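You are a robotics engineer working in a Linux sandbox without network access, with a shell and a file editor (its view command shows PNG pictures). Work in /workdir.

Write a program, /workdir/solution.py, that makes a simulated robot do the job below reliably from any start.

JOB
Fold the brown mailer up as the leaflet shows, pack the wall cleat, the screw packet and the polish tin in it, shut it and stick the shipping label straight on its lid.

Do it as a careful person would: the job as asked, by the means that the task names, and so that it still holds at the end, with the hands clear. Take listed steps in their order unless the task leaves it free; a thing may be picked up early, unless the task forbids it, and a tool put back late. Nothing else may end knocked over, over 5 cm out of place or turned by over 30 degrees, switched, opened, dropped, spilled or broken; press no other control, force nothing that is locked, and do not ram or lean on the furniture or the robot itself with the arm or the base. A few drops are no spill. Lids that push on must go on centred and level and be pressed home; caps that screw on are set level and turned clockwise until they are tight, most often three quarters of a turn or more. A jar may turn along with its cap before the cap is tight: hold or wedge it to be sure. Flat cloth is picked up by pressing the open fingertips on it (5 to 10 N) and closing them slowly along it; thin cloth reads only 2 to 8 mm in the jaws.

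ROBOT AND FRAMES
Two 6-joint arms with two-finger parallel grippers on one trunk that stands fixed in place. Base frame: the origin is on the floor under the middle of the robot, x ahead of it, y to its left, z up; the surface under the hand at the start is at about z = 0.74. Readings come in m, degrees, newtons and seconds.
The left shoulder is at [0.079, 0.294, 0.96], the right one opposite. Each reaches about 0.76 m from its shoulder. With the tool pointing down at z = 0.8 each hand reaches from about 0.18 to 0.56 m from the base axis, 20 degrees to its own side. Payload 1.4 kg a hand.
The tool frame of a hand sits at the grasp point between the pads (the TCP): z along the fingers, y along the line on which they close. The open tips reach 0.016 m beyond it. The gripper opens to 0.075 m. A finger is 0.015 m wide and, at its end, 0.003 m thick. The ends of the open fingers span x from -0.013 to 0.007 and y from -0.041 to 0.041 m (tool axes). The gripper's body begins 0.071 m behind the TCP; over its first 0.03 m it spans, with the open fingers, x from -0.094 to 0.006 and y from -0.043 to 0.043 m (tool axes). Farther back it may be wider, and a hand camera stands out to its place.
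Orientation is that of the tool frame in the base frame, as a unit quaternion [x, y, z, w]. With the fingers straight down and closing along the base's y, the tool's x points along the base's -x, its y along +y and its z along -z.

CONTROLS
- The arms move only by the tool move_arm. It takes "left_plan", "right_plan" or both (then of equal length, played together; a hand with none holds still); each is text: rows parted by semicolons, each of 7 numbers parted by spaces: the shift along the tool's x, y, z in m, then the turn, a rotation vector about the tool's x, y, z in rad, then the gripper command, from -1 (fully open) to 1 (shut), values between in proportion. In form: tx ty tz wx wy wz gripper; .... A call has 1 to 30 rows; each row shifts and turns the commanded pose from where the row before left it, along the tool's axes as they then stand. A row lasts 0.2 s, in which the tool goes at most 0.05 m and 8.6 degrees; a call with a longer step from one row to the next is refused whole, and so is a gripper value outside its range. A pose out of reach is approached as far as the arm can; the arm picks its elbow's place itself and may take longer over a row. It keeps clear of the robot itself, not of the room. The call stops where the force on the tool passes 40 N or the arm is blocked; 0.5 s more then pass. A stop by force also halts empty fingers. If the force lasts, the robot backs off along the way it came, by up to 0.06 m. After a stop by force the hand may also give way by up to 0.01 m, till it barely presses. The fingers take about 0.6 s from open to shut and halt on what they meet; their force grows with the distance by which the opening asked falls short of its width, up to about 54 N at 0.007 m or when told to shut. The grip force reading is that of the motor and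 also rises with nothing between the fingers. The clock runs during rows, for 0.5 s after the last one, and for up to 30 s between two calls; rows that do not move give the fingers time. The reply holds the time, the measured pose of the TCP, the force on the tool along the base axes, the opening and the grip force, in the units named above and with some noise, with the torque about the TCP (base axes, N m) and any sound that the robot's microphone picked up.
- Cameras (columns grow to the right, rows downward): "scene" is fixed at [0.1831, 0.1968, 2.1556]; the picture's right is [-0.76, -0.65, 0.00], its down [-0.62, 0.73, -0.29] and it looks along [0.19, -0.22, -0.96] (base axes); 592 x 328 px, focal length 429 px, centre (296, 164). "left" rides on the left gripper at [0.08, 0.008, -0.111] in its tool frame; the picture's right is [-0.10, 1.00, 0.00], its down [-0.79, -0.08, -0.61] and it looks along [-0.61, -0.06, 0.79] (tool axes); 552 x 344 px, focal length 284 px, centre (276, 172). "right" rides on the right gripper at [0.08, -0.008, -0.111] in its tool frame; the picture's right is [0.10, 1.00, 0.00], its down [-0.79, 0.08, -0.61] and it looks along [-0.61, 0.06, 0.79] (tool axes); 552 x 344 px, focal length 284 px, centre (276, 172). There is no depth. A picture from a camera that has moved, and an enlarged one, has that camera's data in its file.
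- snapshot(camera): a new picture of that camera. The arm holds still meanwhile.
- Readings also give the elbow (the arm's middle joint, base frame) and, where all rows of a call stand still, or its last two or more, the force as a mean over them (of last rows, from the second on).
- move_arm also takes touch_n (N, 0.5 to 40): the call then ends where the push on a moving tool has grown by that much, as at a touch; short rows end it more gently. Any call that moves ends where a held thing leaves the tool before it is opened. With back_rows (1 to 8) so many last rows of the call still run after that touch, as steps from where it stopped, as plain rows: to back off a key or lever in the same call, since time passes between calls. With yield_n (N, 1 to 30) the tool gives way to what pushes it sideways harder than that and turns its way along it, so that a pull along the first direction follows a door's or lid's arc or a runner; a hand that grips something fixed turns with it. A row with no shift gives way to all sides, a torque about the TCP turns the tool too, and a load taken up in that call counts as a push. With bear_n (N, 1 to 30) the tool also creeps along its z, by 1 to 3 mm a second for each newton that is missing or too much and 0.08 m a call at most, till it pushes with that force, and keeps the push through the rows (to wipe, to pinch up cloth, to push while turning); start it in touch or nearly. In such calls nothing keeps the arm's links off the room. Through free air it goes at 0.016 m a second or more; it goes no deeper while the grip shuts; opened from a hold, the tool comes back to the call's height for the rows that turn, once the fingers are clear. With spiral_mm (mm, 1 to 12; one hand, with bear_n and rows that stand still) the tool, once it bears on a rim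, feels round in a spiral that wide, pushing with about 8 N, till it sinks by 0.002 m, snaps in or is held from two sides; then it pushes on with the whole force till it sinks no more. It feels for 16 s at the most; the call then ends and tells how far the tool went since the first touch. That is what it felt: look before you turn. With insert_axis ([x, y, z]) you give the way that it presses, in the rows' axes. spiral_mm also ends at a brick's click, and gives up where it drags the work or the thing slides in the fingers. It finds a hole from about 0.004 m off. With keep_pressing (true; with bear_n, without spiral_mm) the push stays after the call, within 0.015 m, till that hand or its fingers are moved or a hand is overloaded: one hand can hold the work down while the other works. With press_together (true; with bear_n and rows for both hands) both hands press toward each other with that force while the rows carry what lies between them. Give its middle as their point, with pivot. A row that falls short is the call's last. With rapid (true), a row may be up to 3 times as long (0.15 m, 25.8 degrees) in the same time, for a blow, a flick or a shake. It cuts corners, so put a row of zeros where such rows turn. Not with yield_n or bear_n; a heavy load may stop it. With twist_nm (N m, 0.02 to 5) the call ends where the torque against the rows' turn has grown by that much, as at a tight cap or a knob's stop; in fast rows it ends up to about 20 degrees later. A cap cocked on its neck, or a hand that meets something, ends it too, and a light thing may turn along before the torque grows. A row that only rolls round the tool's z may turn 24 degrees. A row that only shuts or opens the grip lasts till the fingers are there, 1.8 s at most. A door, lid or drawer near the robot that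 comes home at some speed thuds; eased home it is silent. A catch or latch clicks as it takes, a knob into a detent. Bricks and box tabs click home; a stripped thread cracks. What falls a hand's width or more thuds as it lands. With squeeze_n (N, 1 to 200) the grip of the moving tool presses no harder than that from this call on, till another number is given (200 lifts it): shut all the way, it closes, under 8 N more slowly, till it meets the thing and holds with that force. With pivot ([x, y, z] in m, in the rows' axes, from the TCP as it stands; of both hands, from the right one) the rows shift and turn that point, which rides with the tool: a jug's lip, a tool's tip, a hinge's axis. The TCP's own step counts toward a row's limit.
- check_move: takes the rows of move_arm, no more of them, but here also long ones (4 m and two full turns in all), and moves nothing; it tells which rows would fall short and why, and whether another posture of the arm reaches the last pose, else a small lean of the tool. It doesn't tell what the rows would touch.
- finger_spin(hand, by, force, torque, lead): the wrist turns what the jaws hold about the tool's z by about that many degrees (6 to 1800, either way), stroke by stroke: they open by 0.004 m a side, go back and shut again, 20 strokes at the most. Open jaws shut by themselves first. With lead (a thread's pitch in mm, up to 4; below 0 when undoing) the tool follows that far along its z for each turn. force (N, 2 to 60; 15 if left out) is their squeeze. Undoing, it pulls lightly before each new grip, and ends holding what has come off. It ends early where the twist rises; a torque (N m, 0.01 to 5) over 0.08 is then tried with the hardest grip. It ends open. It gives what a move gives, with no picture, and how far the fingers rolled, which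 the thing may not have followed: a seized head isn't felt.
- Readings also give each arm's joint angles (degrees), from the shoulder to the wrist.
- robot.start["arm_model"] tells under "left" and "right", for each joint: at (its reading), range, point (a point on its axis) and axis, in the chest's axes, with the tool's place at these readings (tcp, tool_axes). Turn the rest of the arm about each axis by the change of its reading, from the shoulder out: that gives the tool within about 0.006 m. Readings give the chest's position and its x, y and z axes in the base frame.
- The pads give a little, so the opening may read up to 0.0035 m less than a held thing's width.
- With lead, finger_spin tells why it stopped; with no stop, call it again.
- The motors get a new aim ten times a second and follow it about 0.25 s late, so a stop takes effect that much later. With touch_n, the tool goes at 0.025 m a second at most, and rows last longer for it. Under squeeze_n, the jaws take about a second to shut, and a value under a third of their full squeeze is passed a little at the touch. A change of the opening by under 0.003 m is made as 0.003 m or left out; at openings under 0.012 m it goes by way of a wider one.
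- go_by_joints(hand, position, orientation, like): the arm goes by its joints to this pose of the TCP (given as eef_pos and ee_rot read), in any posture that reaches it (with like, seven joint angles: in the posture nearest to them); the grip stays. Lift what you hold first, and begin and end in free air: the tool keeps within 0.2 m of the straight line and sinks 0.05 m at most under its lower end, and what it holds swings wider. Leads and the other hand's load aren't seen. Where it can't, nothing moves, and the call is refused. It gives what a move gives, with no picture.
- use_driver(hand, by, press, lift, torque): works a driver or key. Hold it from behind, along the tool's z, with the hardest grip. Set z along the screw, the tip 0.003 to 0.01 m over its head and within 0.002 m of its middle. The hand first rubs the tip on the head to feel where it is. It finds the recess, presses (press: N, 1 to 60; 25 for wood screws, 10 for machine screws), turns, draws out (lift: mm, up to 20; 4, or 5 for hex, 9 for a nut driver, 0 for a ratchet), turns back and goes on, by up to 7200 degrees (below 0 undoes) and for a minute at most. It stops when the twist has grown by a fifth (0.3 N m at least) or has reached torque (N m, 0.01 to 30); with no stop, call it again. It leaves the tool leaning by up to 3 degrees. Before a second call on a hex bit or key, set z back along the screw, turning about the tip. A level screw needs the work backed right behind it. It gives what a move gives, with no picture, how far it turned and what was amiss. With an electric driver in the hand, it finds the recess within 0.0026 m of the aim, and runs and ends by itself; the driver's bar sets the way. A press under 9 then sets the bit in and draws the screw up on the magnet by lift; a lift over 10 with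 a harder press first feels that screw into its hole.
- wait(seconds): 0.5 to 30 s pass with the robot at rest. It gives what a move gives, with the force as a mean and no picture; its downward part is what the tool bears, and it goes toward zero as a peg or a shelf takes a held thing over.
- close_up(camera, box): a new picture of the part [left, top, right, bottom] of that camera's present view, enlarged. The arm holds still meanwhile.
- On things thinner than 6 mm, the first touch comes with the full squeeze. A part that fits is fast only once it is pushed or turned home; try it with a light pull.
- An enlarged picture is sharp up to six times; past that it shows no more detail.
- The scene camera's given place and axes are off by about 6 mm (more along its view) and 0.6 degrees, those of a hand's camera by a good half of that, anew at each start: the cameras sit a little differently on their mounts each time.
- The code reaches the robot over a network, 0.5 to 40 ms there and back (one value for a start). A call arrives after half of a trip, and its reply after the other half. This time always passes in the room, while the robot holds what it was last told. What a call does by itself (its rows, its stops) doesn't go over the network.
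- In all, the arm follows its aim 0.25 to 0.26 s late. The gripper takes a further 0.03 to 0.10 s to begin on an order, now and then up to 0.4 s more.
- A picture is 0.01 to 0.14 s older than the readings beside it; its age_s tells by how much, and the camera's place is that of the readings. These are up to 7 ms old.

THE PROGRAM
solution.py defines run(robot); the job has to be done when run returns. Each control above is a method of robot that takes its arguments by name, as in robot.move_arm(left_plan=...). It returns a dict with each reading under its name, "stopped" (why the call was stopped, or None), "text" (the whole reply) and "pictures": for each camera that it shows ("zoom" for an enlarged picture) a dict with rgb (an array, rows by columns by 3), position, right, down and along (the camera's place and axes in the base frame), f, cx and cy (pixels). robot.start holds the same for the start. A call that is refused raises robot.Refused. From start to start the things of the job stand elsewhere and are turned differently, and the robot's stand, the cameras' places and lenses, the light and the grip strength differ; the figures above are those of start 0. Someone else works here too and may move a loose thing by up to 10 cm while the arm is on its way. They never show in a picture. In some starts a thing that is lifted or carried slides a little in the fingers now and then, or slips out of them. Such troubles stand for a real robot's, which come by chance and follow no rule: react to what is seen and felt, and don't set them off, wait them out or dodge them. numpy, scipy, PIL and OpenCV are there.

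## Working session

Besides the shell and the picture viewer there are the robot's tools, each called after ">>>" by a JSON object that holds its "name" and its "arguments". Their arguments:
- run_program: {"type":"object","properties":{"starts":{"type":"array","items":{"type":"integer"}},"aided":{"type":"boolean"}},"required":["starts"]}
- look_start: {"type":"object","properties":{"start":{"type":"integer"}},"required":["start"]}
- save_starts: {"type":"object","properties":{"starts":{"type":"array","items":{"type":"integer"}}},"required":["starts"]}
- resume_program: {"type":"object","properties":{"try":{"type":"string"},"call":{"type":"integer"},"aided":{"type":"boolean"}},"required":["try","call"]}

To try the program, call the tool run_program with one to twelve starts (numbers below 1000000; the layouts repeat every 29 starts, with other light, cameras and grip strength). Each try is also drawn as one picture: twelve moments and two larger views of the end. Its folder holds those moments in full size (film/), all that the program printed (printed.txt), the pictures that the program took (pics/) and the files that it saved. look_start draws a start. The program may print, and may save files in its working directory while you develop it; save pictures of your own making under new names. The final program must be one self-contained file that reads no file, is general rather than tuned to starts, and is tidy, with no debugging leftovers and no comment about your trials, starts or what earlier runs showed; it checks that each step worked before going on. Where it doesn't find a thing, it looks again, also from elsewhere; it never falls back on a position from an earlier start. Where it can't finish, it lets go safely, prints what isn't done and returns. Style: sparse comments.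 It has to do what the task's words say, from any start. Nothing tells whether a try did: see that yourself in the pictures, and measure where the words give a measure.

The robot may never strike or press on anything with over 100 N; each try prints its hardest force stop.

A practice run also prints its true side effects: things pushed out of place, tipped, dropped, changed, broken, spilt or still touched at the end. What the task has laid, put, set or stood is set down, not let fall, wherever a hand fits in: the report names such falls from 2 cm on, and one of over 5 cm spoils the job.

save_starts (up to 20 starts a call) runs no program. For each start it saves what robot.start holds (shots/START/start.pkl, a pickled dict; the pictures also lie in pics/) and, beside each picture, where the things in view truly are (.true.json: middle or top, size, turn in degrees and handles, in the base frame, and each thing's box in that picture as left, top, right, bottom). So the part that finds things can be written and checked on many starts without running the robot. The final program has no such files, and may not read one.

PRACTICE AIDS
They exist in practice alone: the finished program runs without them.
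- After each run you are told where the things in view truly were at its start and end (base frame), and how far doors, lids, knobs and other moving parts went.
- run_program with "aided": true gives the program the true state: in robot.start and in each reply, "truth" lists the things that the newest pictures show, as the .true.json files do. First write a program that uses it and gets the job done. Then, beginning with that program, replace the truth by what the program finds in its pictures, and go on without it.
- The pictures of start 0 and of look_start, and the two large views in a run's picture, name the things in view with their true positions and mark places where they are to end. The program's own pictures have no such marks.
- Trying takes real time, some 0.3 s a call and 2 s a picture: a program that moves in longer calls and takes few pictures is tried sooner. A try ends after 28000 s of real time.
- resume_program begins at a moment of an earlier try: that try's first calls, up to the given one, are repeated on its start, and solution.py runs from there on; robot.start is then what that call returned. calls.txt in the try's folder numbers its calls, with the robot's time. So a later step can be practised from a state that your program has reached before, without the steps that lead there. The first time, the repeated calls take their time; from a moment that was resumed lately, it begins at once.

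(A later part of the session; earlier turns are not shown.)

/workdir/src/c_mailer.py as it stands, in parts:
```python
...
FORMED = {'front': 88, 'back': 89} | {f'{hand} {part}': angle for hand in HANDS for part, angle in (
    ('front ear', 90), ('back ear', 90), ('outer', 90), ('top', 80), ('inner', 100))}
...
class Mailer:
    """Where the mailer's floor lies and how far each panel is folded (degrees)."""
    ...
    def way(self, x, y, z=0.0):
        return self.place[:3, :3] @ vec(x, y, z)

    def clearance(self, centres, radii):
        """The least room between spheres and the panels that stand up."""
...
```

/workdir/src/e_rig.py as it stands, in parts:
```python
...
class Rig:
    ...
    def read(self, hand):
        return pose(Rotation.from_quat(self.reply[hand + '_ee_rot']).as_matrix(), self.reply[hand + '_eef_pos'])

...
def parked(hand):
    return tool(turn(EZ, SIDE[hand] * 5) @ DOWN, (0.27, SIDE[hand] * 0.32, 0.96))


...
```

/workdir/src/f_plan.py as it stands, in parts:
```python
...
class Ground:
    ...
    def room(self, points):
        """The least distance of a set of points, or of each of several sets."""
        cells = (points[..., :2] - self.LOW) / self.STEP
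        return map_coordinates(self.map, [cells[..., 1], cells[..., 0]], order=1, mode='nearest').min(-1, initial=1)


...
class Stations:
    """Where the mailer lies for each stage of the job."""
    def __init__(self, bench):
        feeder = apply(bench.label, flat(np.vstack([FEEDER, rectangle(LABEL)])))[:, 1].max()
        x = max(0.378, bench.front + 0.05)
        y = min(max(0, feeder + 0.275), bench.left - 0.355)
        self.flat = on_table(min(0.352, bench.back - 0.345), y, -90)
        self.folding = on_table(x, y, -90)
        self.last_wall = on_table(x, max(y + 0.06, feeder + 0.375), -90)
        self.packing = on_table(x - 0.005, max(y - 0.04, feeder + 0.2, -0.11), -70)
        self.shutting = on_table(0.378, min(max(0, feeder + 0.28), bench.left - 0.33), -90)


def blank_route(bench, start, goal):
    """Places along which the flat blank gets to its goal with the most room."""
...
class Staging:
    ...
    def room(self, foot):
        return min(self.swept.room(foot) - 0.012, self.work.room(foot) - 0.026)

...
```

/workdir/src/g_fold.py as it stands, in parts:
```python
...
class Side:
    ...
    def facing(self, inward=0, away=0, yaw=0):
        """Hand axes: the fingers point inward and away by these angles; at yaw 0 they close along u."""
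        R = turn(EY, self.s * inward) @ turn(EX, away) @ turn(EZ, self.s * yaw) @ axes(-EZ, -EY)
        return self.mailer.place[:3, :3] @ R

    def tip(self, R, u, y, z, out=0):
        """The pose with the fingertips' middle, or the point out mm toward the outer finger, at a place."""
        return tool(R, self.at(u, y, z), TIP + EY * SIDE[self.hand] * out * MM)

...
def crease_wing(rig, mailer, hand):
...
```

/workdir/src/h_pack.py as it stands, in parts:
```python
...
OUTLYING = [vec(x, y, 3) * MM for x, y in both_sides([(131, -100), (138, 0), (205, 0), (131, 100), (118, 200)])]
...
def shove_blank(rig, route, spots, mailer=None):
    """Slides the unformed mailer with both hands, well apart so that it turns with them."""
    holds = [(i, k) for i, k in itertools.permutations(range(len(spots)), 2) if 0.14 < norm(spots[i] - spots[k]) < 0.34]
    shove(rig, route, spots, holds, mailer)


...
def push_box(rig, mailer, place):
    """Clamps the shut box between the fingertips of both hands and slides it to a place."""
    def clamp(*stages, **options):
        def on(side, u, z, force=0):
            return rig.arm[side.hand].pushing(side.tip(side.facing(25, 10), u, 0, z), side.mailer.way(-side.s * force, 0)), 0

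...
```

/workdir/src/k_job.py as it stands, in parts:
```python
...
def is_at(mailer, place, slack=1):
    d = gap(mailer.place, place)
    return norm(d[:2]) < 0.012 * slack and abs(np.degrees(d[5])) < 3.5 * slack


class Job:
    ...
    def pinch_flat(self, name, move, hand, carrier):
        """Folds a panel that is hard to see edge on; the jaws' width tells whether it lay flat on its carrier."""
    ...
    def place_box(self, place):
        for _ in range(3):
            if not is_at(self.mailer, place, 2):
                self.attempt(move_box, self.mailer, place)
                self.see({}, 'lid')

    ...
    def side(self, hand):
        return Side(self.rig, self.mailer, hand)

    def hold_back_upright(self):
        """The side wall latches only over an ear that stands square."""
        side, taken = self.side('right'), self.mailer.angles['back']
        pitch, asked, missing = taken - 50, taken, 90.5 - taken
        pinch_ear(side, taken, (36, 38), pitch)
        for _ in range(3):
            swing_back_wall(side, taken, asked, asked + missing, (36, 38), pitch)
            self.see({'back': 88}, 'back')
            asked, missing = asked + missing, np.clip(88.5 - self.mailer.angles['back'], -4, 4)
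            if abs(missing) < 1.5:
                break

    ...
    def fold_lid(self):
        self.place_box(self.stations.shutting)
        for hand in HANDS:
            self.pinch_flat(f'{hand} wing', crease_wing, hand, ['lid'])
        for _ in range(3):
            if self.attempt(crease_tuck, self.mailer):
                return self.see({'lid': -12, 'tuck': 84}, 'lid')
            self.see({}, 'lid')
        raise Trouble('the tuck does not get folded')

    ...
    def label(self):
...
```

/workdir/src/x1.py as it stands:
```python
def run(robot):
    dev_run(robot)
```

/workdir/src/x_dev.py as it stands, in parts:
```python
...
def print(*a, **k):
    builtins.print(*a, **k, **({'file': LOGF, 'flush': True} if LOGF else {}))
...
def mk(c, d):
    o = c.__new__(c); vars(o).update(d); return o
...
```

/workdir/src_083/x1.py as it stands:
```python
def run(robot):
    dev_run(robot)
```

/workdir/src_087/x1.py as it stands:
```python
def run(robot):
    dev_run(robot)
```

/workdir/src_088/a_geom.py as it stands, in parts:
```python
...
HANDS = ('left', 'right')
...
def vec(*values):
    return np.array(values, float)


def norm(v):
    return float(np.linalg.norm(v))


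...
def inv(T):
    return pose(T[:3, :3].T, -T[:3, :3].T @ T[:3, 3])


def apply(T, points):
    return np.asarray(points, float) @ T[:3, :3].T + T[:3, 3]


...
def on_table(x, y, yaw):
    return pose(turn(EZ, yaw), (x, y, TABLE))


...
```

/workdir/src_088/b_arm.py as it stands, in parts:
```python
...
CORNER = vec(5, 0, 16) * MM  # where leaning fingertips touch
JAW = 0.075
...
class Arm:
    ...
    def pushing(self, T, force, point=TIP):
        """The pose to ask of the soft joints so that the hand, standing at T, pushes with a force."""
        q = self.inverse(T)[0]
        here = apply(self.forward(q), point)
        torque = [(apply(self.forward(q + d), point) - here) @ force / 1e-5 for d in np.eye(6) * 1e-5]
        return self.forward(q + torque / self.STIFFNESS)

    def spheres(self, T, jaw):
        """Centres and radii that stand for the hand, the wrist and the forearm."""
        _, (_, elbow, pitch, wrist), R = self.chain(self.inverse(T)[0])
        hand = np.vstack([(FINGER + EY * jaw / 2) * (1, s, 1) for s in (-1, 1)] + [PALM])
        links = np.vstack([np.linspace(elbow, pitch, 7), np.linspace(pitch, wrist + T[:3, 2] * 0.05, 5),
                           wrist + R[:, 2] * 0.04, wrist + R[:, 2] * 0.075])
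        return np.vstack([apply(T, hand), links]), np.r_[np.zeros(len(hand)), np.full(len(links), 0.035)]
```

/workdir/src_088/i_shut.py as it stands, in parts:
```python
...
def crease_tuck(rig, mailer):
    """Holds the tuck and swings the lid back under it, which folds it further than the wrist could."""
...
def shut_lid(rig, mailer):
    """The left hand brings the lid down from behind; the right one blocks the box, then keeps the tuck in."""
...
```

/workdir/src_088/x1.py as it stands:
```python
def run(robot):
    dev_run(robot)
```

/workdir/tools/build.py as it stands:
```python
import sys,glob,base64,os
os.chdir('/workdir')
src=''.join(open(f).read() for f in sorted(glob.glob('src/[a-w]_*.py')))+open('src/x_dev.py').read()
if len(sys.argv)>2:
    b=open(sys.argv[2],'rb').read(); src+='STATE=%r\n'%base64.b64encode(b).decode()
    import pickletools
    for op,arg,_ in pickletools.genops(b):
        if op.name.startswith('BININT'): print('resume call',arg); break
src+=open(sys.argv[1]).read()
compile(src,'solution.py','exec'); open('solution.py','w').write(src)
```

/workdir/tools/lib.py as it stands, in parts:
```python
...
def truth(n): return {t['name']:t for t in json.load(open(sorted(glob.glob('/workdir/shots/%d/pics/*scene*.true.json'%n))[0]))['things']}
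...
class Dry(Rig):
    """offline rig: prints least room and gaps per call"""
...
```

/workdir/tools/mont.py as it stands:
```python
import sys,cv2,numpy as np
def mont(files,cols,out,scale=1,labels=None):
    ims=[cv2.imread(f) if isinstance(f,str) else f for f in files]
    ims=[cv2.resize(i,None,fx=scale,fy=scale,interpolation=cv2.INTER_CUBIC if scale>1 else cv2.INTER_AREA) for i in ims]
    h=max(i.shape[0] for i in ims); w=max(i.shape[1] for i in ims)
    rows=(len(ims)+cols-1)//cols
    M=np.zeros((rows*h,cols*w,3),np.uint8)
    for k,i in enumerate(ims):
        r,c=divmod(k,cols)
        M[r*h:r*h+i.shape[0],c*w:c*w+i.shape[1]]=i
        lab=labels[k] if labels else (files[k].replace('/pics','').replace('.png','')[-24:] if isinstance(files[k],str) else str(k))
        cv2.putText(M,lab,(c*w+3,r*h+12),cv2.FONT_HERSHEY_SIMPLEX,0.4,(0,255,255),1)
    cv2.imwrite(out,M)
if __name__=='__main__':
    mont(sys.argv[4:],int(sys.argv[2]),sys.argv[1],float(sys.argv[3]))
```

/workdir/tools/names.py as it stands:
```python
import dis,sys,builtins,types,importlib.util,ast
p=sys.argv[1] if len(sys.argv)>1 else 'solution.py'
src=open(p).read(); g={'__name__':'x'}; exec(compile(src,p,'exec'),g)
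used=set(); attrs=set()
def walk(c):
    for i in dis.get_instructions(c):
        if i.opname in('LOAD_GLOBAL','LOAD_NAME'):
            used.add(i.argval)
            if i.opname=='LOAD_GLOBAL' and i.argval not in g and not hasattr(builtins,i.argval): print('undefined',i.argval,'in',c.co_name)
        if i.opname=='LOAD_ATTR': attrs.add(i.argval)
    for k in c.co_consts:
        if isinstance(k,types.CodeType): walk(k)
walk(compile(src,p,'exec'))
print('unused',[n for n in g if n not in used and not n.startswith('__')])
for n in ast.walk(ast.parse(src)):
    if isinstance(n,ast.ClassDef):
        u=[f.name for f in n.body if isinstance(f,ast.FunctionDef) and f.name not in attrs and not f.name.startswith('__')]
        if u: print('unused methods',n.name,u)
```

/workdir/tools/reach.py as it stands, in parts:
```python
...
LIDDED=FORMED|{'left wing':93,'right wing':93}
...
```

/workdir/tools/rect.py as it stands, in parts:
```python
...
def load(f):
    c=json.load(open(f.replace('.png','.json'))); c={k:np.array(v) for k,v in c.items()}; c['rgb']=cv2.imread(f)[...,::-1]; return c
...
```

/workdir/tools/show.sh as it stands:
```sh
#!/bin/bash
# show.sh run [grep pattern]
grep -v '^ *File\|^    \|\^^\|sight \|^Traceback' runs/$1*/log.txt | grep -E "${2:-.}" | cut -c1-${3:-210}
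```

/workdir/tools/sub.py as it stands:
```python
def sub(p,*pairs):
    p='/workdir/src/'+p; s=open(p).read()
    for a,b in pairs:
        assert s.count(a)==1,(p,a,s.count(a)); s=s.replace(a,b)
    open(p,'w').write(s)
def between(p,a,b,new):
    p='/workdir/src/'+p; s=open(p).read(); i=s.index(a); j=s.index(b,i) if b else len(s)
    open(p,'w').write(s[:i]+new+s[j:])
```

```bash
cd /workdir && cat > /tmp/r3.py <<'E'
exec(open('/workdir/tools/reach.py').read())
LB=pickle.load(open('/tmp/lb.pkl','rb'))
B=mk(Bench,LB[17][0]); print(B.front,B.left,B.right,B.back,B.label[:2,3])
class Q2(Dry):
    def play(s,tracks,**o):
        s.n+=1
        for k in range(0,max(map(len,tracks.values()))):
            for h,t in tracks.items():
                s.aim[h]=T=t[k][0]
                if norm(T[:3,3]-parked(h)[:3,3])<0.03: continue
                C,r=s.arm[h].spheres(T,(1-t[k][1])/2*JAW)
                for key,v in ((h[0],s.arm[h].room(T)),('bench',B.clearance(C,r)*1000),('body',(np.maximum(C[:,0]-0.162,C[:,2]-0.862)-r).min()*1000)):
                    if v<s.worst.get(key,(999,))[0]: s.worst[key]=(v,s.tag,s.n)
D=Q2()
Dry.force=lambda s,h:vec(0,0,5)
def ev(x,y,yaw):
    D.worst={}
    m=Mailer(on_table(x,y,yaw),FORMED|{'lid':0}); m2=Mailer(m.place,LIDDED)
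    for tag,f in (('wl',lambda:crease_wing(D,m,'left')),('wr',lambda:crease_wing(D,m,'right')),('tuck',lambda:crease_tuck(D,m2)),('shut',lambda:shut_lid(D,m2))):
        D.aim={h:parked(h) for h in HANDS}; D.tag=tag; D.n=0; f()
    return ' '.join('%s=%.0f(%s%d)'%(k,*v) for k,v in D.worst.items())
for yaw in (-90,-100,-80):
  for x in (0.378,0.36):
    for y in (0,-0.04,-0.06,-0.08):
        print(yaw,x,y,ev(x,y,yaw),flush=True)
E
python3 /tmp/r3.py; ls runs/088_start17*/ runs/088_start17*/film | head -40; tools/show.sh 088_start17 . 170 | tail -24
```

```text
0.31500000000000017 0.23500000000000099 -0.6899999999999997 0.8250000000000006 [ 0.5 -0.6]
-90 0.378 0 r=12(tuck12) bench=-23(wl6) body=2(shut1) l=14(wr1)
-90 0.378 -0.04 r=6(wr4) bench=-4(wl5) body=2(shut1) l=15(shut1)
-90 0.378 -0.06 r=0(wr4) bench=5(wl5) body=2(shut1) l=11(shut1)
-90 0.378 -0.08 r=-5(wr4) bench=14(wl4) body=2(shut1) l=3(shut1)
-90 0.36 0 r=10(tuck12) bench=-23(wl6) body=-9(shut2) l=16(wr1)
-90 0.36 -0.04 r=3(tuck12) bench=-4(wl5) body=-9(shut2) l=16(wr1)
-90 0.36 -0.06 r=-0(tuck12) bench=5(wl5) body=-9(shut2) l=17(wr1)
-90 0.36 -0.08 r=-3(tuck12) bench=14(wl4) body=-9(shut2) l=13(shut1)
-100 0.378 0 r=12(tuck9) bench=-50(wl4) body=6(shut2) l=-9(wl4)
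-100 0.378 -0.04 r=8(tuck9) bench=-10(wl4) body=6(shut2) l=-5(shut1)
-100 0.378 -0.06 r=5(tuck12) bench=10(wl4) body=6(shut2) l=-5(shut1)
-100 0.378 -0.08 r=2(tuck12) bench=20(wl4) body=6(shut2) l=-5(shut1)
-100 0.36 0 r=10(tuck9) bench=-25(wl5) body=-5(shut1) l=-4(wl4)
-100 0.36 -0.04 r=5(tuck9) bench=-4(wl4) body=-5(shut1) l=4(wr1)
-100 0.36 -0.06 r=3(tuck12) bench=11(wl4) body=-5(shut1) l=4(shut1)
-100 0.36 -0.08 r=-1(tuck12) bench=20(wl4) body=-5(shut1) l=-5(shut1)
-80 0.378 0 r=-9(wr4) bench=-27(wl5) body=-3(shut1) l=17(wr1)
-80 0.378 -0.04 r=-20(wr4) bench=-12(wl5) body=-3(shut1) l=17(wr1)
-80 0.378 -0.06 r=-27(wr4) bench=-4(wl5) body=-3(shut1) l=17(shut13)
-80 0.378 -0.08 r=-36(wr4) bench=5(wl5) body=-3(shut1) l=17(shut13)
-80 0.36 0 r=-4(wr4) bench=-27(wl5) body=-12(shut1) l=17(wr1)
-80 0.36 -0.04 r=-13(wr4) bench=-12(wl5) body=-12(shut1) l=17(wr1)
-80 0.36 -0.06 r=-18(wr4) bench=-4(wl5) body=-12(shut1) l=16(shut13)
-80 0.36 -0.08 r=-23(wr4) bench=5(wl5) body=-12(shut1) l=17(shut13)
runs/088_start17/:
calls.txt
ck_1.pkl
ck_2.pkl
ck_3.pkl
ck_4.pkl
ck_5.pkl
ck_6.pkl
film
film.png
log.pkl
log.txt
pics
printed.txt
solution.py

runs/088_start17/film:
00_0s.png
01_40s.png
02_71s.png
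03_112s.png
04_169s.png
05_238s.png
06_337s.png
07_467s.png
08_545s.png
09_627s.png
10_736s.png
11_790s.png
  [401] STOPPED stopped in row 4 (left hand): the force on the tool passed its limit at 40 N (the readings are from after the stop); the commanded pose is now the measure
Looking again, as stopped in row 4 (left hand): the force on the tool passed its limit at 40 N (the readings are from after the stop); the commanded pose is now the measu
[409] seen [377.7  -8.4] -88.2 0.61 lid=0 | (378 -7 -88 0) Linner=100 Louter=90 Ltop=80 Rbe=90 Rinner=98 Router=90 Rtop=81
[412]   held r [ 58.1  68.4 219.5] [ 1.  -0.8  3.6] w2.1 
[414]   behind l [184.4 100.8 126.7] [-4.1 16.4 31.8] w20.0 
[415]   90 l [150.3  94.3 131.4] [-3.1 20.2 27.8] w52.2 
  [416] STOPPED stopped in row 4 (left hand): the force on the tool passed its limit at 40 N (the readings are from after the stop); the commanded pose is now the measure
Looking again, as stopped in row 4 (left hand): the force on the tool passed its limit at 40 N (the readings are from after the stop); the commanded pose is now the measu
[424] seen [377.6 -15.8] -89.1 0.59 lid=-0 | (378 -15 -89 0) Linner=100 Louter=90 Ltop=80 Rbe=90 Rinner=98 Router=90 Rtop=81
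[427]   held r [ 62.7  69.  218.4] [ 5.5 -0.2  1.1] w2.1 
[429]   behind l [184.1 103.2 126.1] [-2.2 16.6 31.1] w20.0 
[430]   90 l [150.2  94.5 130.5] [-0.3 18.3 25.9] w52.2 
  [431] STOPPED stopped in row 6 (left hand): the force on the tool passed its limit at 41 N (the readings are from after the stop); the commanded pose is now the measure
Looking again, as stopped in row 6 (left hand): the force on the tool passed its limit at 41 N (the readings are from after the stop); the commanded pose is now the measu
[441] seen [372.7 -25.5] -90.7 0.44 lid=-1 | (374 -25 -91 0) Linner=100 Louter=90 Ltop=80 Rbe=90 Rinner=98 Router=90 Rtop=81
[444]   held r [ 72.   68.2 221.1] [-0.7 -0.9  1.5] w2.1 
[446]   behind l [183.9 101.9 126. ] [-1.7 16.4 33.1] w19.6 
[447]   90 l [151.   95.4 130.2] [ 0.8 17.9 25.6] w51.5 
[448]   150 l [ 83.9  58.1 124.7] [-6.9 13.6  0.4] w21.9 
[449]   shut l [ 68.7  58.5 134.5] [-6.4  8.   0.2] w0.0 
Looking again, as the left hand has not got the wing flat on the lid
[458] seen [377.2 -28.1] -93.9 0.42 lid=-0 | (377 -27 -94 0) Linner=100 Lwing=76 Louter=90 Ltop=80 Rbe=90 Rinner=98 Router=90 Rtop=81
<run_path>.Trouble: the left wing does not get folded
(377 -27 -94 0) Linner=100 Lwing=76 Louter=90 Ltop=80 Rbe=90 Rinner=98 Router=90 Rtop=81
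```

```bash
cd /workdir && ls runs/088_start17/pics | tail -8; tools/show.sh 088_start3 'held|behind| 90 | 150 |shut' 120 | tail -12; python3 - <<'E'
import json,glob
t=json.load(open(sorted(glob.glob('/workdir/shots/17/pics/*scene*.true.json'))[0]))
for x in t['things']: print({k:v for k,v in x.items() if k not in('box',)})
E
```

```text
504_zoom.json
504_zoom.png
505_scene.json
505_scene.png
506_left.json
506_left.png
507_right.json
507_right.png
[340] held 50.7
[366]   held r [ 54.1  65.6 218.9] [-4.  -1.7  0.3] w2.1 
[368]   behind l [141.5  94.3 136.5] [4.6 0.5 0.2] w19.9 
[369]   90 l [111.9  60.  137.2] [ 6.1  3.8 -1.6] w51.5 
[370]   150 l [ 65.1  56.1 136.6] [-6.   4.2  0.5] w21.9 
[371]   shut l [ 64.6  64.9 136.7] [-5.8  1.2  0. ] w6.3 
[383]   held l [ 55.2  67.4 214.5] [-3.9  0.9  0.7] w2.1 
[385]   behind r [141.5  92.2 138.5] [ 5.4 -0.2 -0.1] w20.1 
[386]   90 r [111.5  58.2 140.1] [ 6.1 -3.2 -0.7] w51.7 
[387]   150 r [ 64.5  53.7 139.8] [-3.7 -3.5  1.8] w21.9 
[388]   shut r [ 63.7  62.1 139.7] [-5.  -1.8 -0. ] w5.9 
[445] plan 90 0 45 45 0.00 [371.7  -2.5] -86.2
{'name': 'brown mailer', 'centre': [0.441, -0.206, 0.741], 'size': [0.206, 0.131, 0.003], 'yaw': -98.0, 'tilt': 0, 'foot_top_z': [0.74, 0.743]}
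{'name': 'wall cleat', 'centre': [0.414, 0.129, 0.748], 'size': [0.044, 0.13, 0.016], 'yaw': 72.0, 'tilt': 0, 'foot_top_z': [0.74, 0.756]}
{'name': 'brown mailer inside', 'top': [0.445, -0.207, 0.743], 'size': [0.162, 0.104], 'yaw': -98.0}
{'name': 'screw packet', 'centre': [0.63, -0.005, 0.748], 'size': [0.048, 0.07, 0.016], 'yaw': -118.0, 'tilt': 0, 'foot_top_z': [0.74, 0.756]}
{'name': 'polish tin', 'centre': [0.658, 0.185, 0.748], 'size': [0.052, 0.052, 0.016], 'yaw': -47.0, 'tilt': 0, 'foot_top_z': [0.74, 0.756]}
{'name': 'shipping label', 'centre': [0.451, -0.588, 0.815], 'size': [0.092, 0.1, 0.0], 'yaw': -101.0, 'tilt': 0, 'foot_top_z': [0.814, 0.816]}
{'name': 'brown mailer right front ear', 'centre': [0.325, -0.321, 0.741], 'handles': [[0.325, -0.345, 0.741]], 'moves': 'turns', 'axis': [-0.99, 0.14, 0.0], 'pivot': [0.327, -0.291, 0.741], 'now': -0.0, 'shut_open': [90.0, 0.0]}
{'name': 'brown mailer right inner wall', 'centre': [0.411, -0.417, 0.741], 'handles': [[0.407, -0.443, 0.741]], 'moves': 'turns', 'axis': [-0.99, 0.14, 0.0], 'pivot': [0.416, -0.384, 0.741], 'now': 0.0, 'shut_open': [90.0, 0.0]}
{'name': 'brown mailer right wall top', 'centre': [0.416, -0.381, 0.741], 'moves': 'turns', 'axis': [-0.99, 0.14, 0.0], 'pivot': [0.417, -0.377, 0.741], 'now': 0.0, 'shut_open': [90.0, 0.0]}
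{'name': 'label feeder', 'centre': [0.483, -0.594, 0.777], 'size': [0.12, 0.118, 0.075], 'yaw': -101.0, 'tilt': 0, 'foot_top_z': [0.74, 0.815]}
{'name': 'brown mailer right outer wall', 'centre': [0.421, -0.343, 0.741], 'moves': 'turns', 'axis': [-0.99, 0.14, 0.0], 'pivot': [0.426, -0.309, 0.741], 'now': 0.0, 'shut_open': [90.0, 0.0]}
{'name': 'fence lock lever', 'centre': [0.69, 0.36, 0.935], 'handles': [[0.69, 0.32, 0.94]], 'moves': 'turns', 'axis': [-1.0, 0.0, 0.0], 'pivot': [0.69, 0.42, 0.928], 'now': -0.0, 'shut_open': [0.0, 75.0]}
{'name': 'brown mailer front wall', 'centre': [0.342, -0.192, 0.741], 'moves': 'turns', 'axis': [0.14, 0.99, 0.0], 'pivot': [0.376, -0.197, 0.741], 'now': 0.0, 'shut_open': [90.0, 0.0]}
{'name': 'brown mailer right back ear', 'centre': [0.52, -0.349, 0.741], 'handles': [[0.513, -0.372, 0.741]], 'moves': 'turns', 'axis': [-0.99, 0.14, 0.0], 'pivot': [0.527, -0.32, 0.741], 'now': 0.0, 'shut_open': [90.0, 0.0]}
```

View /workdir/runs/088_start17/film/11_790s.png

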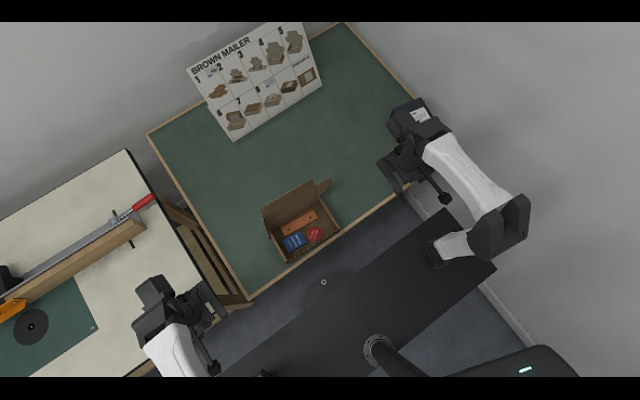

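```bash
cd /workdir && cat > /tmp/r4.py <<'E'
exec(open('/tmp/r3.py').read().split('def ev(')[0])
def ev(x,y,yaw):
    out=[]
    m=Mailer(on_table(x,y,yaw),FORMED|{'lid':0}); m2=Mailer(m.place,LIDDED)
    for tag,f in (('wl',lambda:crease_wing(D,m,'left')),('wr',lambda:crease_wing(D,m,'right')),('tuck',lambda:crease_tuck(D,m2)),('shut',lambda:shut_lid(D,m2)),('push',lambda:push_box(D,m2,m2.place))):
        D.worst={}; D.aim={h:parked(h) for h in HANDS}; D.tag=''; D.n=0; f()
        out.append(tag+':'+' '.join('%s=%.0f@%d'%(k,v[0],v[2]) for k,v in sorted(D.worst.items()) if k!='body' and v[0]<(40 if k=='bench' else 12)))
    return ' | '.join(out)
dbg_note=lambda *a:None
tipat=lambda *a:None
for y in (0,-0.02,-0.04,-0.06,-0.08,-0.1):
    print(y,ev(0.378,y,-90),flush=True)
E
python3 /tmp/r4.py
```

```text
0.31500000000000017 0.23500000000000099 -0.6899999999999997 0.8250000000000006 [ 0.5 -0.6]
0 wl:bench=-23@6 | wr: | tuck:bench=10@1 | shut: | push:bench=11@5
-0.02 wl:bench=-12@5 r=11@1 | wr:r=11@4 | tuck:bench=16@1 r=9@12 | shut: | push:bench=16@5
-0.04 wl:bench=-4@5 r=7@1 | wr:r=6@4 | tuck:bench=27@15 r=6@12 | shut: | push:bench=15@5
-0.06 wl:bench=5@5 r=3@1 | wr:r=0@4 | tuck:bench=32@1 r=3@12 | shut:l=11@1 | push:bench=23@5
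-0.08 wl:bench=14@4 r=-1@1 | wr:r=-5@4 | tuck:bench=34@15 r=0@12 | shut:l=3@1 r=10@1 | push:bench=21@5
-0.1 wl:bench=19@4 r=-5@1 | wr:r=-10@4 | tuck:bench=34@15 r=-2@12 | shut:l=-5@1 r=8@1 | push:bench=26@5
```

```bash
cd /workdir && cat > /tmp/e2.py <<'E'
exec(open('/workdir/tools/sub.py').read())
sub('f_plan.py',("        self.shutting = on_table(0.378, min(max(0, feeder + 0.28), bench.left - 0.33), -90)",
"""        self.shutting = on_table(0.378, min(max(0, feeder + 0.28), bench.left - 0.26), -90)
        self.left_wing = on_table(0.378, min(self.shutting[1, 3], bench.left - 0.32), -90)"""))
sub('k_job.py',("""        self.place_box(self.stations.shutting)
        for hand in HANDS:
            self.pinch_flat(f'{hand} wing'""","""        for hand, place in zip(HANDS, (self.stations.left_wing, self.stations.shutting)):
            self.place_box(place)
            self.pinch_flat(f'{hand} wing'"""),
("pitch, asked, missing = taken - 50, taken","pitch, asked, missing = max(taken - 50, -4), taken"))
sub('h_pack.py',("side.facing(25, 10), u, 0, z","side.facing(17, 10), u, 0, z"))
E
python3 /tmp/e2.py; sed -i 's/D.bench=mk(Bench,b); tried/D.bench=mk(Bench,b); st=vars(Stations(D.bench)); tried/' /tmp/t3.py; sed -i 's/for k in range(3):/for k in range(2):/' /tmp/t3.py; (python3 /tmp/t3.py > /tmp/t3.out &) ; python3 /tmp/r2.py | head -12 | cut -c1-150; sleep 45; cat /tmp/t3.out
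```

```text
0 0.38 0 -70: l 13@5 +3  r 13@5 +3   | -50: l 13@5 +3  r 13@5 +3  l:body=18@4 | -110: l 13@5 +3  r 13@5 +3  
0 0.38 -0.05 -70: l 13@5 +3  r 13@5 +3   | -50: l 13@5 +3  r 13@5 +3  l:body=18@4 | -110: l 13@5 +3  r 13@5 +3  
0 0.43 0 -70: l 13@5 +3  r 13@5 +3   | -50: l 13@5 +3  r -5@4 far r:room=-5@4 | -110: l 13@5 +3  r 13@5 +3  
0 0.43 -0.05 -70: l 13@5 +3  r 13@5 +3   | -50: l 13@5 +3  r -5@4 far r:room=-5@4 | -110: l 13@5 +3  r 13@5 +3  
0.06 0.38 0 -70: l 13@5 +3  r 13@5 +3   | -50: l 13@5 +3  r 12@4 far l:body=18@4 r:room=12@4 | -110: l 13@5 +3  r 13@5 +3  
0.06 0.38 -0.05 -70: l 13@5 +3  r 13@5 +3   | -50: l 13@5 +3  r 13@5 +3  l:body=18@4 | -110: l 13@5 +3  r 13@5 +3  
0.06 0.43 0 -70: l 13@5 +3  r 13@5 +3   | -50: l 13@5 +3  r -5@4 far r:room=-5@4 | -110: l 13@5 +3  r 13@5 +3  
0.06 0.43 -0.05 -70: l 13@5 +3  r 13@5 +3   | -50: l 13@5 +3  r -5@4 far r:room=-5@4 | -110: l 13@5 +3  r 13@5 +3  
-0.095 0.38 0 -70: l 13@5 +3  r 13@5 +3   | -50: l 13@5 +3  r 13@5 +3  l:body=18@4 | -110: l 13@5 +3  r 13@5 +3  
-0.095 0.38 -0.05 -70: l 13@5 +3  r 13@5 +3   | -50: l 13@5 +3  r 13@5 +3  l:body=18@4 | -110: l 13@5 +3  r 13@5 +3  
-0.095 0.43 0 -70: l 13@5 +3  r 13@5 +3   | -50: l 13@5 +3  r -2@4 +3  r:room=-2@4 | -110: l 13@5 +3  r 13@5 +3  
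-0.095 0.43 -0.05 -70: l 13@5 +3  r 13@5 +3   | -50: l 13@5 +3  r -3@4 +3  r:room=-3@4 | -110: l 11@4 far r 13@5 +3  l:room=11@4
0 [ 534. -397.] -81 90 0 t45 l45 f0  e13 | 90 0 t35 l45 f0  e12
1 [ 479. -401.] -53 -90 -40 t45 l45 f0 (430 0 -50) e9 | -90 -40 t55 l45 f0 (430 0 -50) e11
2 [ 490. -423.] -54 -90 -30 t45 l45 f0 (430 0 -50) e10 | -90 -30 t35 l45 f0 (430 0 -50) e9
3 [ 434. -470.] -103 90 0 t45 l45 f0  e13 | 90 0 t35 l45 f0  e12
4 [ 402. -331.] -116 90 0 t45 l45 f0  e13 | 90 0 t35 l45 f0  e12
5 [ 335. -348.] -122 90 0 t45 l45 f0  e13 | 90 0 t55 l45 f0  e14
6 [ 560. -459.] -115 90 0 t45 l45 f0  e13 | 90 0 t35 l45 f0  e12
7 [ 447. -383.] -107 90 0 t45 l45 f0  e13 | 90 0 t35 l45 f0  e12
8 [ 537. -392.] -74 90 -20 t45 l45 f0  e11 | 90 -20 t35 l45 f0  e10
9 [ 331. -395.] -73 90 -20 t70 l45 f0  e15 | 90 -20 t75 l45 f0  e16
10 [ 418. -390.] -94 90 0 t45 l45 f0  e13 | 90 0 t55 l45 f0  e14
11 [ 428. -390.] -64 -90 -20 t45 l45 f0 (430 0 -50) e11 | -90 -20 t35 l45 f0 (430 0 -50) e10
12 [ 352. -382.] -80 90 -20 t65 l45 f0  e14 | 90 -20 t70 l45 f0  e15
13 [ 498. -425.] -74 90 -20 t45 l45 f0  e11 | 90 -20 t35 l45 f0  e10
14 [ 248. -387.] -108 90 -40 t75 l45 f0 (430 0 -70) e14 | 90 -40 t70 l45 f0 (430 0 -70) e13
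15 [ 397. -412.] -88 90 0 t45 l45 f0  e13 | 90 0 t55 l45 f0  e14
16 [ 490. -328.] -81 90 0 t45 l45 f0  e13 | 90 0 t35 l45 f0  e12
17 [ 451. -588.] -101 90 0 t35 l45 f0  e12 | 90 -20 t45 l45 f0  e11
18 [ 400. -392.] -70 90 -20 t55 l45 f0  e12 | 90 -20 t65 l45 f0  e14
19 [ 394. -358.] -76 90 -20 t55 l45 f0  e12 | 90 0 t70 l45 f0  e16
20 [ 310. -445.] -61 -90 -30 t75 l45 f0 (430 0 -50) e14 | -90 -30 t70 l45 f0 (430 0 -50) e10
21 [ 382. -481.] -90 90 -20 t55 l45 f0  e12 | 90 -20 t65 l45 f0  e14
22 [ 340. -440.] -67 -90 -20 t55 l45 f0 (430 0 -50) e5 | -90 -20 t65 l45 f0 (430 0 -50) e14
23 [ 263. -363.] -118 90 -20 t65 l45 f0  e14 | 90 -20 t70 l45 f0  e15
24 [ 387. -387.] -110 90 0 t45 l45 f0  e13 | 90 0 t55 l45 f0  e14
25 [ 281. -387.] -102 90 0 t70 l45 f0  e16 | 90 0 t75 l45 f0  e18
26 [ 333. -376.] -88 90 0 t65 l45 f0  e15 | 90 0 t70 l45 f0  e16
27 [ 343. -327.] -105 90 0 t55 l45 f0  e14 | 90 -20 t45 l45 f0  e11
28 [ 484. -352.] -58 90 -20 t35 l45 f0  e9 | -90 -20 t45 l45 f0 (430 27 -50) e11
```

```bash
cd /workdir && cat > /tmp/e3.py <<'E'
exec(open('/workdir/tools/sub.py').read())
sub('h_pack.py',("""            return rig.arm[side.hand].pushing(side.tip(side.facing(17, 10), u, 0, z), side.mailer.way(-side.s * force, 0)), 0
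""","""            T = side.tip(side.facing(18, 28 if side.hand == 'right' else 8), u, 0, z)
            return rig.arm[side.hand].pushing(T, side.mailer.way(-side.s * force, 0)), 0
"""))
E
python3 /tmp/e3.py; python3 /tmp/r2.py | head -12 | cut -c1-170
```

```text
0 0.38 0 -70: l 13@5 +3  r 13@5 +3   | -50: l 13@5 +3  r 13@5 +3  l:body=19@4 | -110: l 13@5 +3  r 13@5 +3  r:body=16@4
0 0.38 -0.05 -70: l 13@5 +3  r 13@5 +3   | -50: l 13@5 +3  r 13@5 +3  l:body=19@4 | -110: l 13@5 +3  r 13@5 +3  r:body=16@4
0 0.43 0 -70: l 13@5 +3  r 13@5 +3   | -50: l 13@5 +3  r 13@5 +3   | -110: l 13@5 +3  r 13@5 +3  
0 0.43 -0.05 -70: l 13@5 +3  r 13@5 +3   | -50: l 13@5 +3  r 13@5 +3   | -110: l 13@5 +3  r 13@5 +3  
0.06 0.38 0 -70: l 13@5 +3  r 13@5 +3   | -50: l 13@5 +3  r 13@5 +3  l:body=19@4 | -110: l 13@5 +3  r 13@5 +3  r:body=16@4
0.06 0.38 -0.05 -70: l 13@5 +3  r 13@5 +3   | -50: l 13@5 +3  r 13@5 +3  l:body=19@4 | -110: l 13@5 +3  r 13@5 +3  r:body=16@4
0.06 0.43 0 -70: l 13@5 +3  r 13@5 +3   | -50: l 13@5 +3  r 13@5 +3   | -110: l 13@5 +3  r 13@5 +3  
0.06 0.43 -0.05 -70: l 13@5 +3  r 13@5 +3   | -50: l 13@5 +3  r 13@5 +3   | -110: l 13@5 +3  r 13@5 +3  
-0.095 0.38 0 -70: l 13@5 +3  r 13@5 +3   | -50: l 13@5 +3  r 13@5 +3  l:body=19@4 | -110: l 13@5 +3  r 13@5 +3  r:body=16@4
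-0.095 0.38 -0.05 -70: l 13@5 +3  r 13@5 +3   | -50: l 13@5 +3  r 13@5 +3  l:body=19@4 | -110: l 13@5 +3  r 13@5 +3  r:body=16@4
-0.095 0.43 0 -70: l 13@5 +3  r 13@5 +3   | -50: l 13@5 +3  r 13@5 +3   | -110: l 13@5 +3  r 13@5 +3  
-0.095 0.43 -0.05 -70: l 13@5 +3  r 13@5 +3   | -50: l 13@5 +3  r 13@5 +3   | -110: l  5@4 far r 13@5 +3  l:room=5@4
```

```bash
cd /workdir && cat > /tmp/b1.py <<'E'
exec(open('/workdir/tools/lib.py').read())
import time
LB=pickle.load(open('/tmp/lb.pkl','rb'))
D=Dry(quiet=True); D.move=lambda *a,**k:None
travel=lambda *a:None
settle=lambda *a:np.zeros(3)
got={}
def bear_down(rig,poses,extra,force): got['p']=poses
def dbg_note(*a):
    if a[0]=='shove': got['n']=a[1]
for n in map(int,sys.argv[1:]):
    D.bench=mk(Bench,LB[n][0]); st=Stations(D.bench); t=truth(n)['brown mailer']; place=on_table(*t['centre'][:2],t['yaw']); out=[]; t0=time.time()
    for k in range(8):
        if is_at(Mailer(place),st.flat,1.2): break
        route=blank_route(D.bench,place,st.flat)
        try: shove_blank(D,route,OUTLYING)
        except Trouble as e: out.append('NONE'); break
        out.append('%d/%d '%(got['n'],len(route))+' '.join('(%.0f,%.0f|%.0f)'%(*(apply(inv(place),apply(T,CORNER))[:2]*1000),np.degrees(np.arccos(-T[2,2]))) for T in got['p'].values()))
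        place=route[got['n']-1]
    print(n,t['yaw'],' ; '.join(out),'%.0fs'%(time.time()-t0),flush=True)
E
(python3 /tmp/b1.py $(seq 0 14) > /tmp/b1a.out 2>&1 &); python3 /tmp/b1.py $(seq 15 28) 2>&1; sleep 20; cat /tmp/b1a.out
```

```text
15 156.0 23/23 (-138,0|39) (131,100|15) 3s
16 -86.0 3/3 (-118,200|15) (138,0|15) 1s
17 -98.0 8/8 (-138,0|27) (138,0|15) 1s
18 -113.0 5/5 (-131,100|15) (138,0|15) 1s
19 -119.0 8/8 (-131,100|15) (138,-0|15) 1s
20 -95.0 5/5 (-118,200|15) (138,-0|15) 1s
21 -105.0 5/5 (-131,100|15) (138,-0|15) 1s
22 -14.0 15/15 (-118,200|15) (138,0|39) 2s
23 -80.0 5/5 (138,0|15) (118,200|15) 1s
24 -69.0 6/6 (-118,200|15) (138,-0|15) 1s
25 -90.0 4/4 (-118,200|15) (138,0|15) 1s
26 -86.0 3/3 (-118,200|15) (138,0|15) 1s
27 -111.0 5/5 (-131,100|15) (138,0|15) 1s
28 -74.0 4/4 (-118,200|15) (138,0|15) 1s
0 -73.0 6/6 (-131,100|15) (138,0|15) 1s
1 -125.0 11/11 (-138,-0|15) (138,-0|15) 2s
2 -107.0 6/6 (-138,0|15) (138,-0|15) 1s
3 -63.0 7/7 (-131,100|15) (138,0|15) 2s
4 -84.0 4/4 (-118,200|15) (138,0|15) 1s
5 80.0 23/36 (138,0|27) (-131,100|39) ; 13/13 (-138,0|15) (131,100|15) 6s
6 -123.0 7/7 (-138,0|15) (138,0|15) 1s
7 -108.0 4/4 (-131,100|15) (138,0|15) 1s
8 131.0 26/26 (-138,-0|39) (-118,200|39) 2s
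9 -97.0 3/3 (-131,100|15) (138,0|15) 1s
10 -122.0 10/10 (-131,100|15) (138,0|15) 2s
11 62.0 27/27 (118,200|39) (138,0|39) 3s
12 -82.0 4/4 (-118,200|15) (138,-0|15) 1s
13 -102.0 6/6 (-131,100|15) (138,0|15) 1s
14 -116.0 8/8 (-131,100|15) (138,0|15) 1s
```

```bash
cd /workdir && python3 tools/build.py src/x1.py && python3 tools/names.py
```

```text
undefined STATE in restore
unused ['run']
```

>>> {"name": "run_program", "arguments": {"starts": [4,14,5,17,7,11,13,15,16,18,19,21], "aided": true}}

```text
start 4: the program ran to its end; ended at 498 s after 288 calls; force stops 1, the hardest at 47 N; side effects: none; picture: runs/090_start4/film.png
truly, at the start (base frame, m): brown mailer middle [0.292, -0.035, 0.741], turned -84.0 degrees; wall cleat middle [0.231, 0.339, 0.748], turned 93.0 degrees; brown mailer inside top [0.296, -0.034, 0.743], turned -84.0 degrees; screw packet middle [0.437, 0.225, 0.748], turned 112.0 degrees; polish tin middle [0.393, 0.343, 0.748], turned -48.0 degrees; shipping label middle [0.402, -0.331, 0.815], turned -116.0 degrees; brown mailer right outer wall middle [0.306, -0.172, 0.741], turned to 0.0 degrees (shut 90.0, open 0.0); brown mailer back wall middle [0.392, -0.025, 0.741], turned to -0.0 degrees (shut 90.0, open 0.0); brown mailer right back ear middle [0.404, -0.153, 0.741], turned to 0.0 degrees (shut 90.0, open 0.0); brown mailer right wall top middle [0.31, -0.21, 0.741], turned to 0.0 degrees (shut 90.0, open 0.0); brown mailer front wall middle [0.193, -0.045, 0.741], turned to 0.0 degrees (shut 90.0, open 0.0); brown mailer right front ear middle [0.207, -0.174, 0.741], turned to -0.0 degrees (shut 90.0, open 0.0); brown mailer right inner wall middle [0.314, -0.247, 0.741], turned to 0.0 degrees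 (shut 90.0, open 0.0); brown mailer left inner wall middle [0.27, 0.177, 0.741], turned to 0.0 degrees (shut 90.0, open 0.0); brown mailer left wall top middle [0.274, 0.14, 0.741], turned to 0.0 degrees (shut 90.0, open 0.0); brown mailer right lid wing middle [0.503, -0.132, 0.741], turned to 0.0 degrees (shut 90.0, open 0.0)
truly, at the end (base frame, m): brown mailer middle [0.367, -0.002, 0.741], turned -94.0 degrees; wall cleat middle [0.282, 0.322, 0.748], turned 89.0 degrees; brown mailer inside top [0.371, -0.002, 0.743], turned -94.0 degrees; screw packet middle [0.473, 0.347, 0.748], turned 91.0 degrees; polish tin middle [0.393, 0.343, 0.748], turned -48.0 degrees; shipping label middle [0.402, -0.331, 0.815], turned -116.0 degrees; label feeder middle [0.432, -0.345, 0.777], turned -116.0 degrees; brown mailer right inner wall middle [0.353, -0.215, 0.743], turned to 0.3 degrees (shut 90.0, open 0.0); brown mailer left front ear middle [0.294, 0.13, 0.773], turned to -24.3 degrees (shut 90.0, open 0.0); brown mailer right front ear middle [0.274, -0.121, 0.773], turned to -31.7 degrees (shut 90.0, open 0.0); brown mailer left inner wall middle [0.38, 0.211, 0.742], turned to -0.1 degrees (shut 90.0, open 0.0); brown mailer right wall top middle [0.356, -0.177, 0.742], turned to 0.3 degrees (shut 90.0, open 0.0); brown mailer left wall top middle [0.378, 0.174, 0.742], turned to 0.1 degrees (shut 90.0, open 0.0); brown mailer right outer wall middle [0.358, -0.14, 0.742], turned to 0.3 degrees (shut 90.0, open 0.0); brown mailer left outer wall middle [0.375, 0.136, 0.742], turned to 0.1 degrees (shut 90.0, open 0.0); brown mailer right back ear middle [0.436, -0.106, 0.785], turned to 90.1 degrees (shut 90.0, open 0.0)
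truly, parts that move: brown mailer right outer wall turns from 90 (shut) to 0 (open) degrees: 0 at the start, 0 to 4.2 on the way, 0.3 at the end; brown mailer back wall turns from 90 (shut) to 0 (open) degrees: -0 at the start, -0 to 92 on the way, 35.3 at the end; brown mailer right back ear turns from 90 (shut) to 0 (open) degrees: 0 at the start, 0 to 172 on the way, 90.1 at the end; brown mailer right wall top turns from 90 (shut) to 0 (open) degrees: 0 at the start, 0 to 0.5 on the way, 0.3 at the end; brown mailer front wall turns from 90 (shut) to 0 (open) degrees: 0 at the start, 0 to 156 on the way, 83.9 at the end; brown mailer right front ear turns from 90 (shut) to 0 (open) degrees: -0 at the start, -61.6 to 0.4 on the way, -31.7 at the end; brown mailer right inner wall turns from 90 (shut) to 0 (open) degrees: 0 at the start, 0 to 0.4 on the way, 0.3 at the end; brown mailer left inner wall turns from 90 (shut) to 0 (open) degrees: 0 at the start, -0.2 to 0 on the way, -0.1 at the end
FAILED fold_front 285 Trouble('the left front ear does not get folded')

start 14: the program ran to its end; ended at 462 s after 268 calls; force stops 4, the hardest at 53 N; side effects: none; picture: runs/090_start14/film.png
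truly, at the start (base frame, m): brown mailer middle [0.339, 0.052, 0.741], turned -116.0 degrees; wall cleat middle [0.228, 0.311, 0.748], turned -141.0 degrees; brown mailer inside top [0.343, 0.05, 0.743], turned -116.0 degrees; screw packet middle [0.509, 0.37, 0.748], turned -59.0 degrees; polish tin middle [0.509, 0.192, 0.748], turned -177.0 degrees; shipping label middle [0.248, -0.387, 0.815], turned -108.0 degrees; brown mailer right outer wall middle [0.278, -0.072, 0.741], turned to 0.0 degrees (shut 90.0, open 0.0); brown mailer right wall top middle [0.262, -0.106, 0.741], turned to 0.0 degrees (shut 90.0, open 0.0); brown mailer right front ear middle [0.193, -0.021, 0.741], turned to -0.0 degrees (shut 90.0, open 0.0); brown mailer right inner wall middle [0.245, -0.14, 0.741], turned to 0.0 degrees (shut 90.0, open 0.0); brown mailer left front ear middle [0.308, 0.211, 0.741], turned to -0.0 degrees (shut 90.0, open 0.0); brown mailer right back ear middle [0.371, -0.108, 0.741], turned to 0.0 degrees (shut 90.0, open 0.0); brown mailer front wall middle [0.25, 0.096, 0.741], turned to 0.0 degrees (shut 90.0, open 0.0); brown mailer left outer wall middle [0.4, 0.175, 0.741], turned to 0.0 degrees (shut 90.0, open 0.0); brown mailer left wall top middle [0.417, 0.209, 0.741], turned to 0.0 degrees (shut 90.0, open 0.0); brown mailer left inner wall middle [0.433, 0.243, 0.741], turned to 0.0 degrees (shut 90.0, open 0.0)
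truly, at the end (base frame, m): brown mailer middle [0.384, -0.017, 0.742], turned -90.0 degrees; wall cleat middle [0.264, 0.362, 0.748], turned -142.0 degrees; brown mailer inside top [0.388, -0.017, 0.743], turned -90.0 degrees; screw packet middle [0.509, 0.37, 0.748], turned -59.0 degrees; polish tin middle [0.327, 0.396, 0.748], turned -176.0 degrees; shipping label middle [0.248, -0.387, 0.815], turned -108.0 degrees; label feeder middle [0.28, -0.397, 0.777], turned -108.0 degrees; brown mailer right front ear middle [0.296, -0.139, 0.772], turned to -39.8 degrees (shut 90.0, open 0.0); brown mailer right inner wall middle [0.384, -0.23, 0.742], turned to -0.0 degrees (shut 90.0, open 0.0); brown mailer left inner wall middle [0.384, 0.197, 0.742], turned to -0.0 degrees (shut 90.0, open 0.0); brown mailer right wall top middle [0.384, -0.192, 0.742], turned to 0.2 degrees (shut 90.0, open 0.0); brown mailer left front ear middle [0.297, 0.106, 0.772], turned to -38.7 degrees (shut 90.0, open 0.0); brown mailer left wall top middle [0.384, 0.159, 0.742], turned to 0.2 degrees (shut 90.0, open 0.0); brown mailer right outer wall middle [0.384, -0.155, 0.742], turned to 0.2 degrees (shut 90.0, open 0.0); brown mailer left outer wall middle [0.384, 0.121, 0.741], turned to -0.0 degrees (shut 90.0, open 0.0); brown mailer right back ear middle [0.46, -0.116, 0.785], turned to 91.0 degrees (shut 90.0, open 0.0)
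truly, parts that move: brown mailer right outer wall turns from 90 (shut) to 0 (open) degrees: 0 at the start, 0 to 3.6 on the way, 0.2 at the end; brown mailer right wall top turns from 90 (shut) to 0 (open) degrees: 0 at the start, 0 to 0.3 on the way, 0.2 at the end; brown mailer right front ear turns from 90 (shut) to 0 (open) degrees: -0 at the start, -71.6 to 0.4 on the way, -39.8 at the end; brown mailer right inner wall turns from 90 (shut) to 0 (open) degrees: 0 at the start, 0 to 0 on the way, -0 at the end; brown mailer left front ear turns from 90 (shut) to 0 (open) degrees: -0 at the start, -71.6 to 0.7 on the way, -38.7 at the end; brown mailer right back ear turns from 90 (shut) to 0 (open) degrees: 0 at the start, 0 to 172 on the way, 91 at the end; brown mailer front wall turns from 90 (shut) to 0 (open) degrees: 0 at the start, 0 to 159.1 on the way, 83.5 at the end; brown mailer left outer wall turns from 90 (shut) to 0 (open) degrees: 0 at the start, 0 to 0.7 on the way, -0 at the end
FAILED fold_front 265 Trouble('the left front ear does not get folded')

start 5: the program ran to its end; ended at 202 s after 136 calls; force stops 0; side effects: kit mailer right front ear is still touched; picture: runs/090_start5/film.png
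truly, at the start (base frame, m): brown mailer middle [0.538, -0.093, 0.741], turned 80.0 degrees; wall cleat middle [0.316, 0.247, 0.748], turned -172.0 degrees; brown mailer inside top [0.534, -0.092, 0.743], turned 80.0 degrees; screw packet middle [0.583, 0.277, 0.748], turned -8.0 degrees; polish tin middle [0.479, 0.386, 0.748], turned 123.0 degrees; shipping label middle [0.335, -0.348, 0.815], turned -122.0 degrees; brown mailer right lid wing middle [0.363, 0.058, 0.741], turned to 0.0 degrees (shut 90.0, open 0.0); brown mailer tuck flap middle [0.249, -0.041, 0.741], turned to -0.0 degrees (shut 90.0, open 0.0); brown mailer lid middle [0.343, -0.058, 0.741], turned to 0.0 degrees (shut 90.0, open 0.0); brown mailer right back ear middle [0.464, 0.052, 0.741], turned to 0.0 degrees (shut 90.0, open 0.0); brown mailer left lid wing middle [0.321, -0.174, 0.741], turned to 0.0 degrees (shut 90.0, open 0.0); brown mailer back wall middle [0.439, -0.075, 0.741], turned to -0.0 degrees (shut 90.0, open 0.0); brown mailer right inner wall middle [0.576, 0.117, 0.741], turned to 0.0 degrees (shut 90.0, open 0.0); brown mailer left back ear middle [0.418, -0.203, 0.741], turned to 0.0 degrees (shut 90.0, open 0.0); brown mailer right wall top middle [0.569, 0.08, 0.741], turned to 0.0 degrees (shut 90.0, open 0.0); brown mailer right outer wall middle [0.562, 0.043, 0.741], turned to 0.0 degrees (shut 90.0, open 0.0)
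truly, at the end (base frame, m): wall cleat middle [0.33, 0.402, 0.748], turned -90.0 degrees; screw packet middle [0.311, 0.332, 0.748], turned 90.0 degrees; polish tin middle [0.479, 0.386, 0.748], turned 123.0 degrees; shipping label middle [0.335, -0.348, 0.815], turned -122.0 degrees; label feeder middle [0.363, -0.365, 0.777], turned -122.0 degrees; fence lock lever middle [0.64, 0.56, 0.935], turned to -0.0 degrees (shut 0.0, open 75.0)
truly, parts that move: brown mailer right lid wing turns from 90 (shut) to 0 (open) degrees: 0 at the start, 0 to 0.1 on the way, 0.1 at the end; brown mailer tuck flap turns from 90 (shut) to 0 (open) degrees: -0 at the start, -0 to -0 on the way, -0 at the end; brown mailer lid turns from 90 (shut) to 0 (open) degrees: 0 at the start, -1.1 to 0 on the way, -1 at the end; brown mailer right back ear turns from 90 (shut) to 0 (open) degrees: 0 at the start, -0.5 to 0 on the way, -0.4 at the end; brown mailer left lid wing turns from 90 (shut) to 0 (open) degrees: 0 at the start, 0 to 0.9 on the way, 0.9 at the end; brown mailer back wall turns from 90 (shut) to 0 (open) degrees: -0 at the start, -0 to -0 on the way, 0 at the end; brown mailer right inner wall turns from 90 (shut) to 0 (open) degrees: 0 at the start, 0 to 0 on the way, -0 at the end; brown mailer left back ear turns from 90 (shut) to 0 (open) degrees: 0 at the start, 0 to 0.4 on the way, 0.4 at the end
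FAILED lay_out 133 Trouble('the mailer does not look as it should')

start 17: the program ran to its end; ended at 1006 s after 558 calls; force stops 9, the hardest at 52 N; side effects: none; picture: runs/090_start17/film.png
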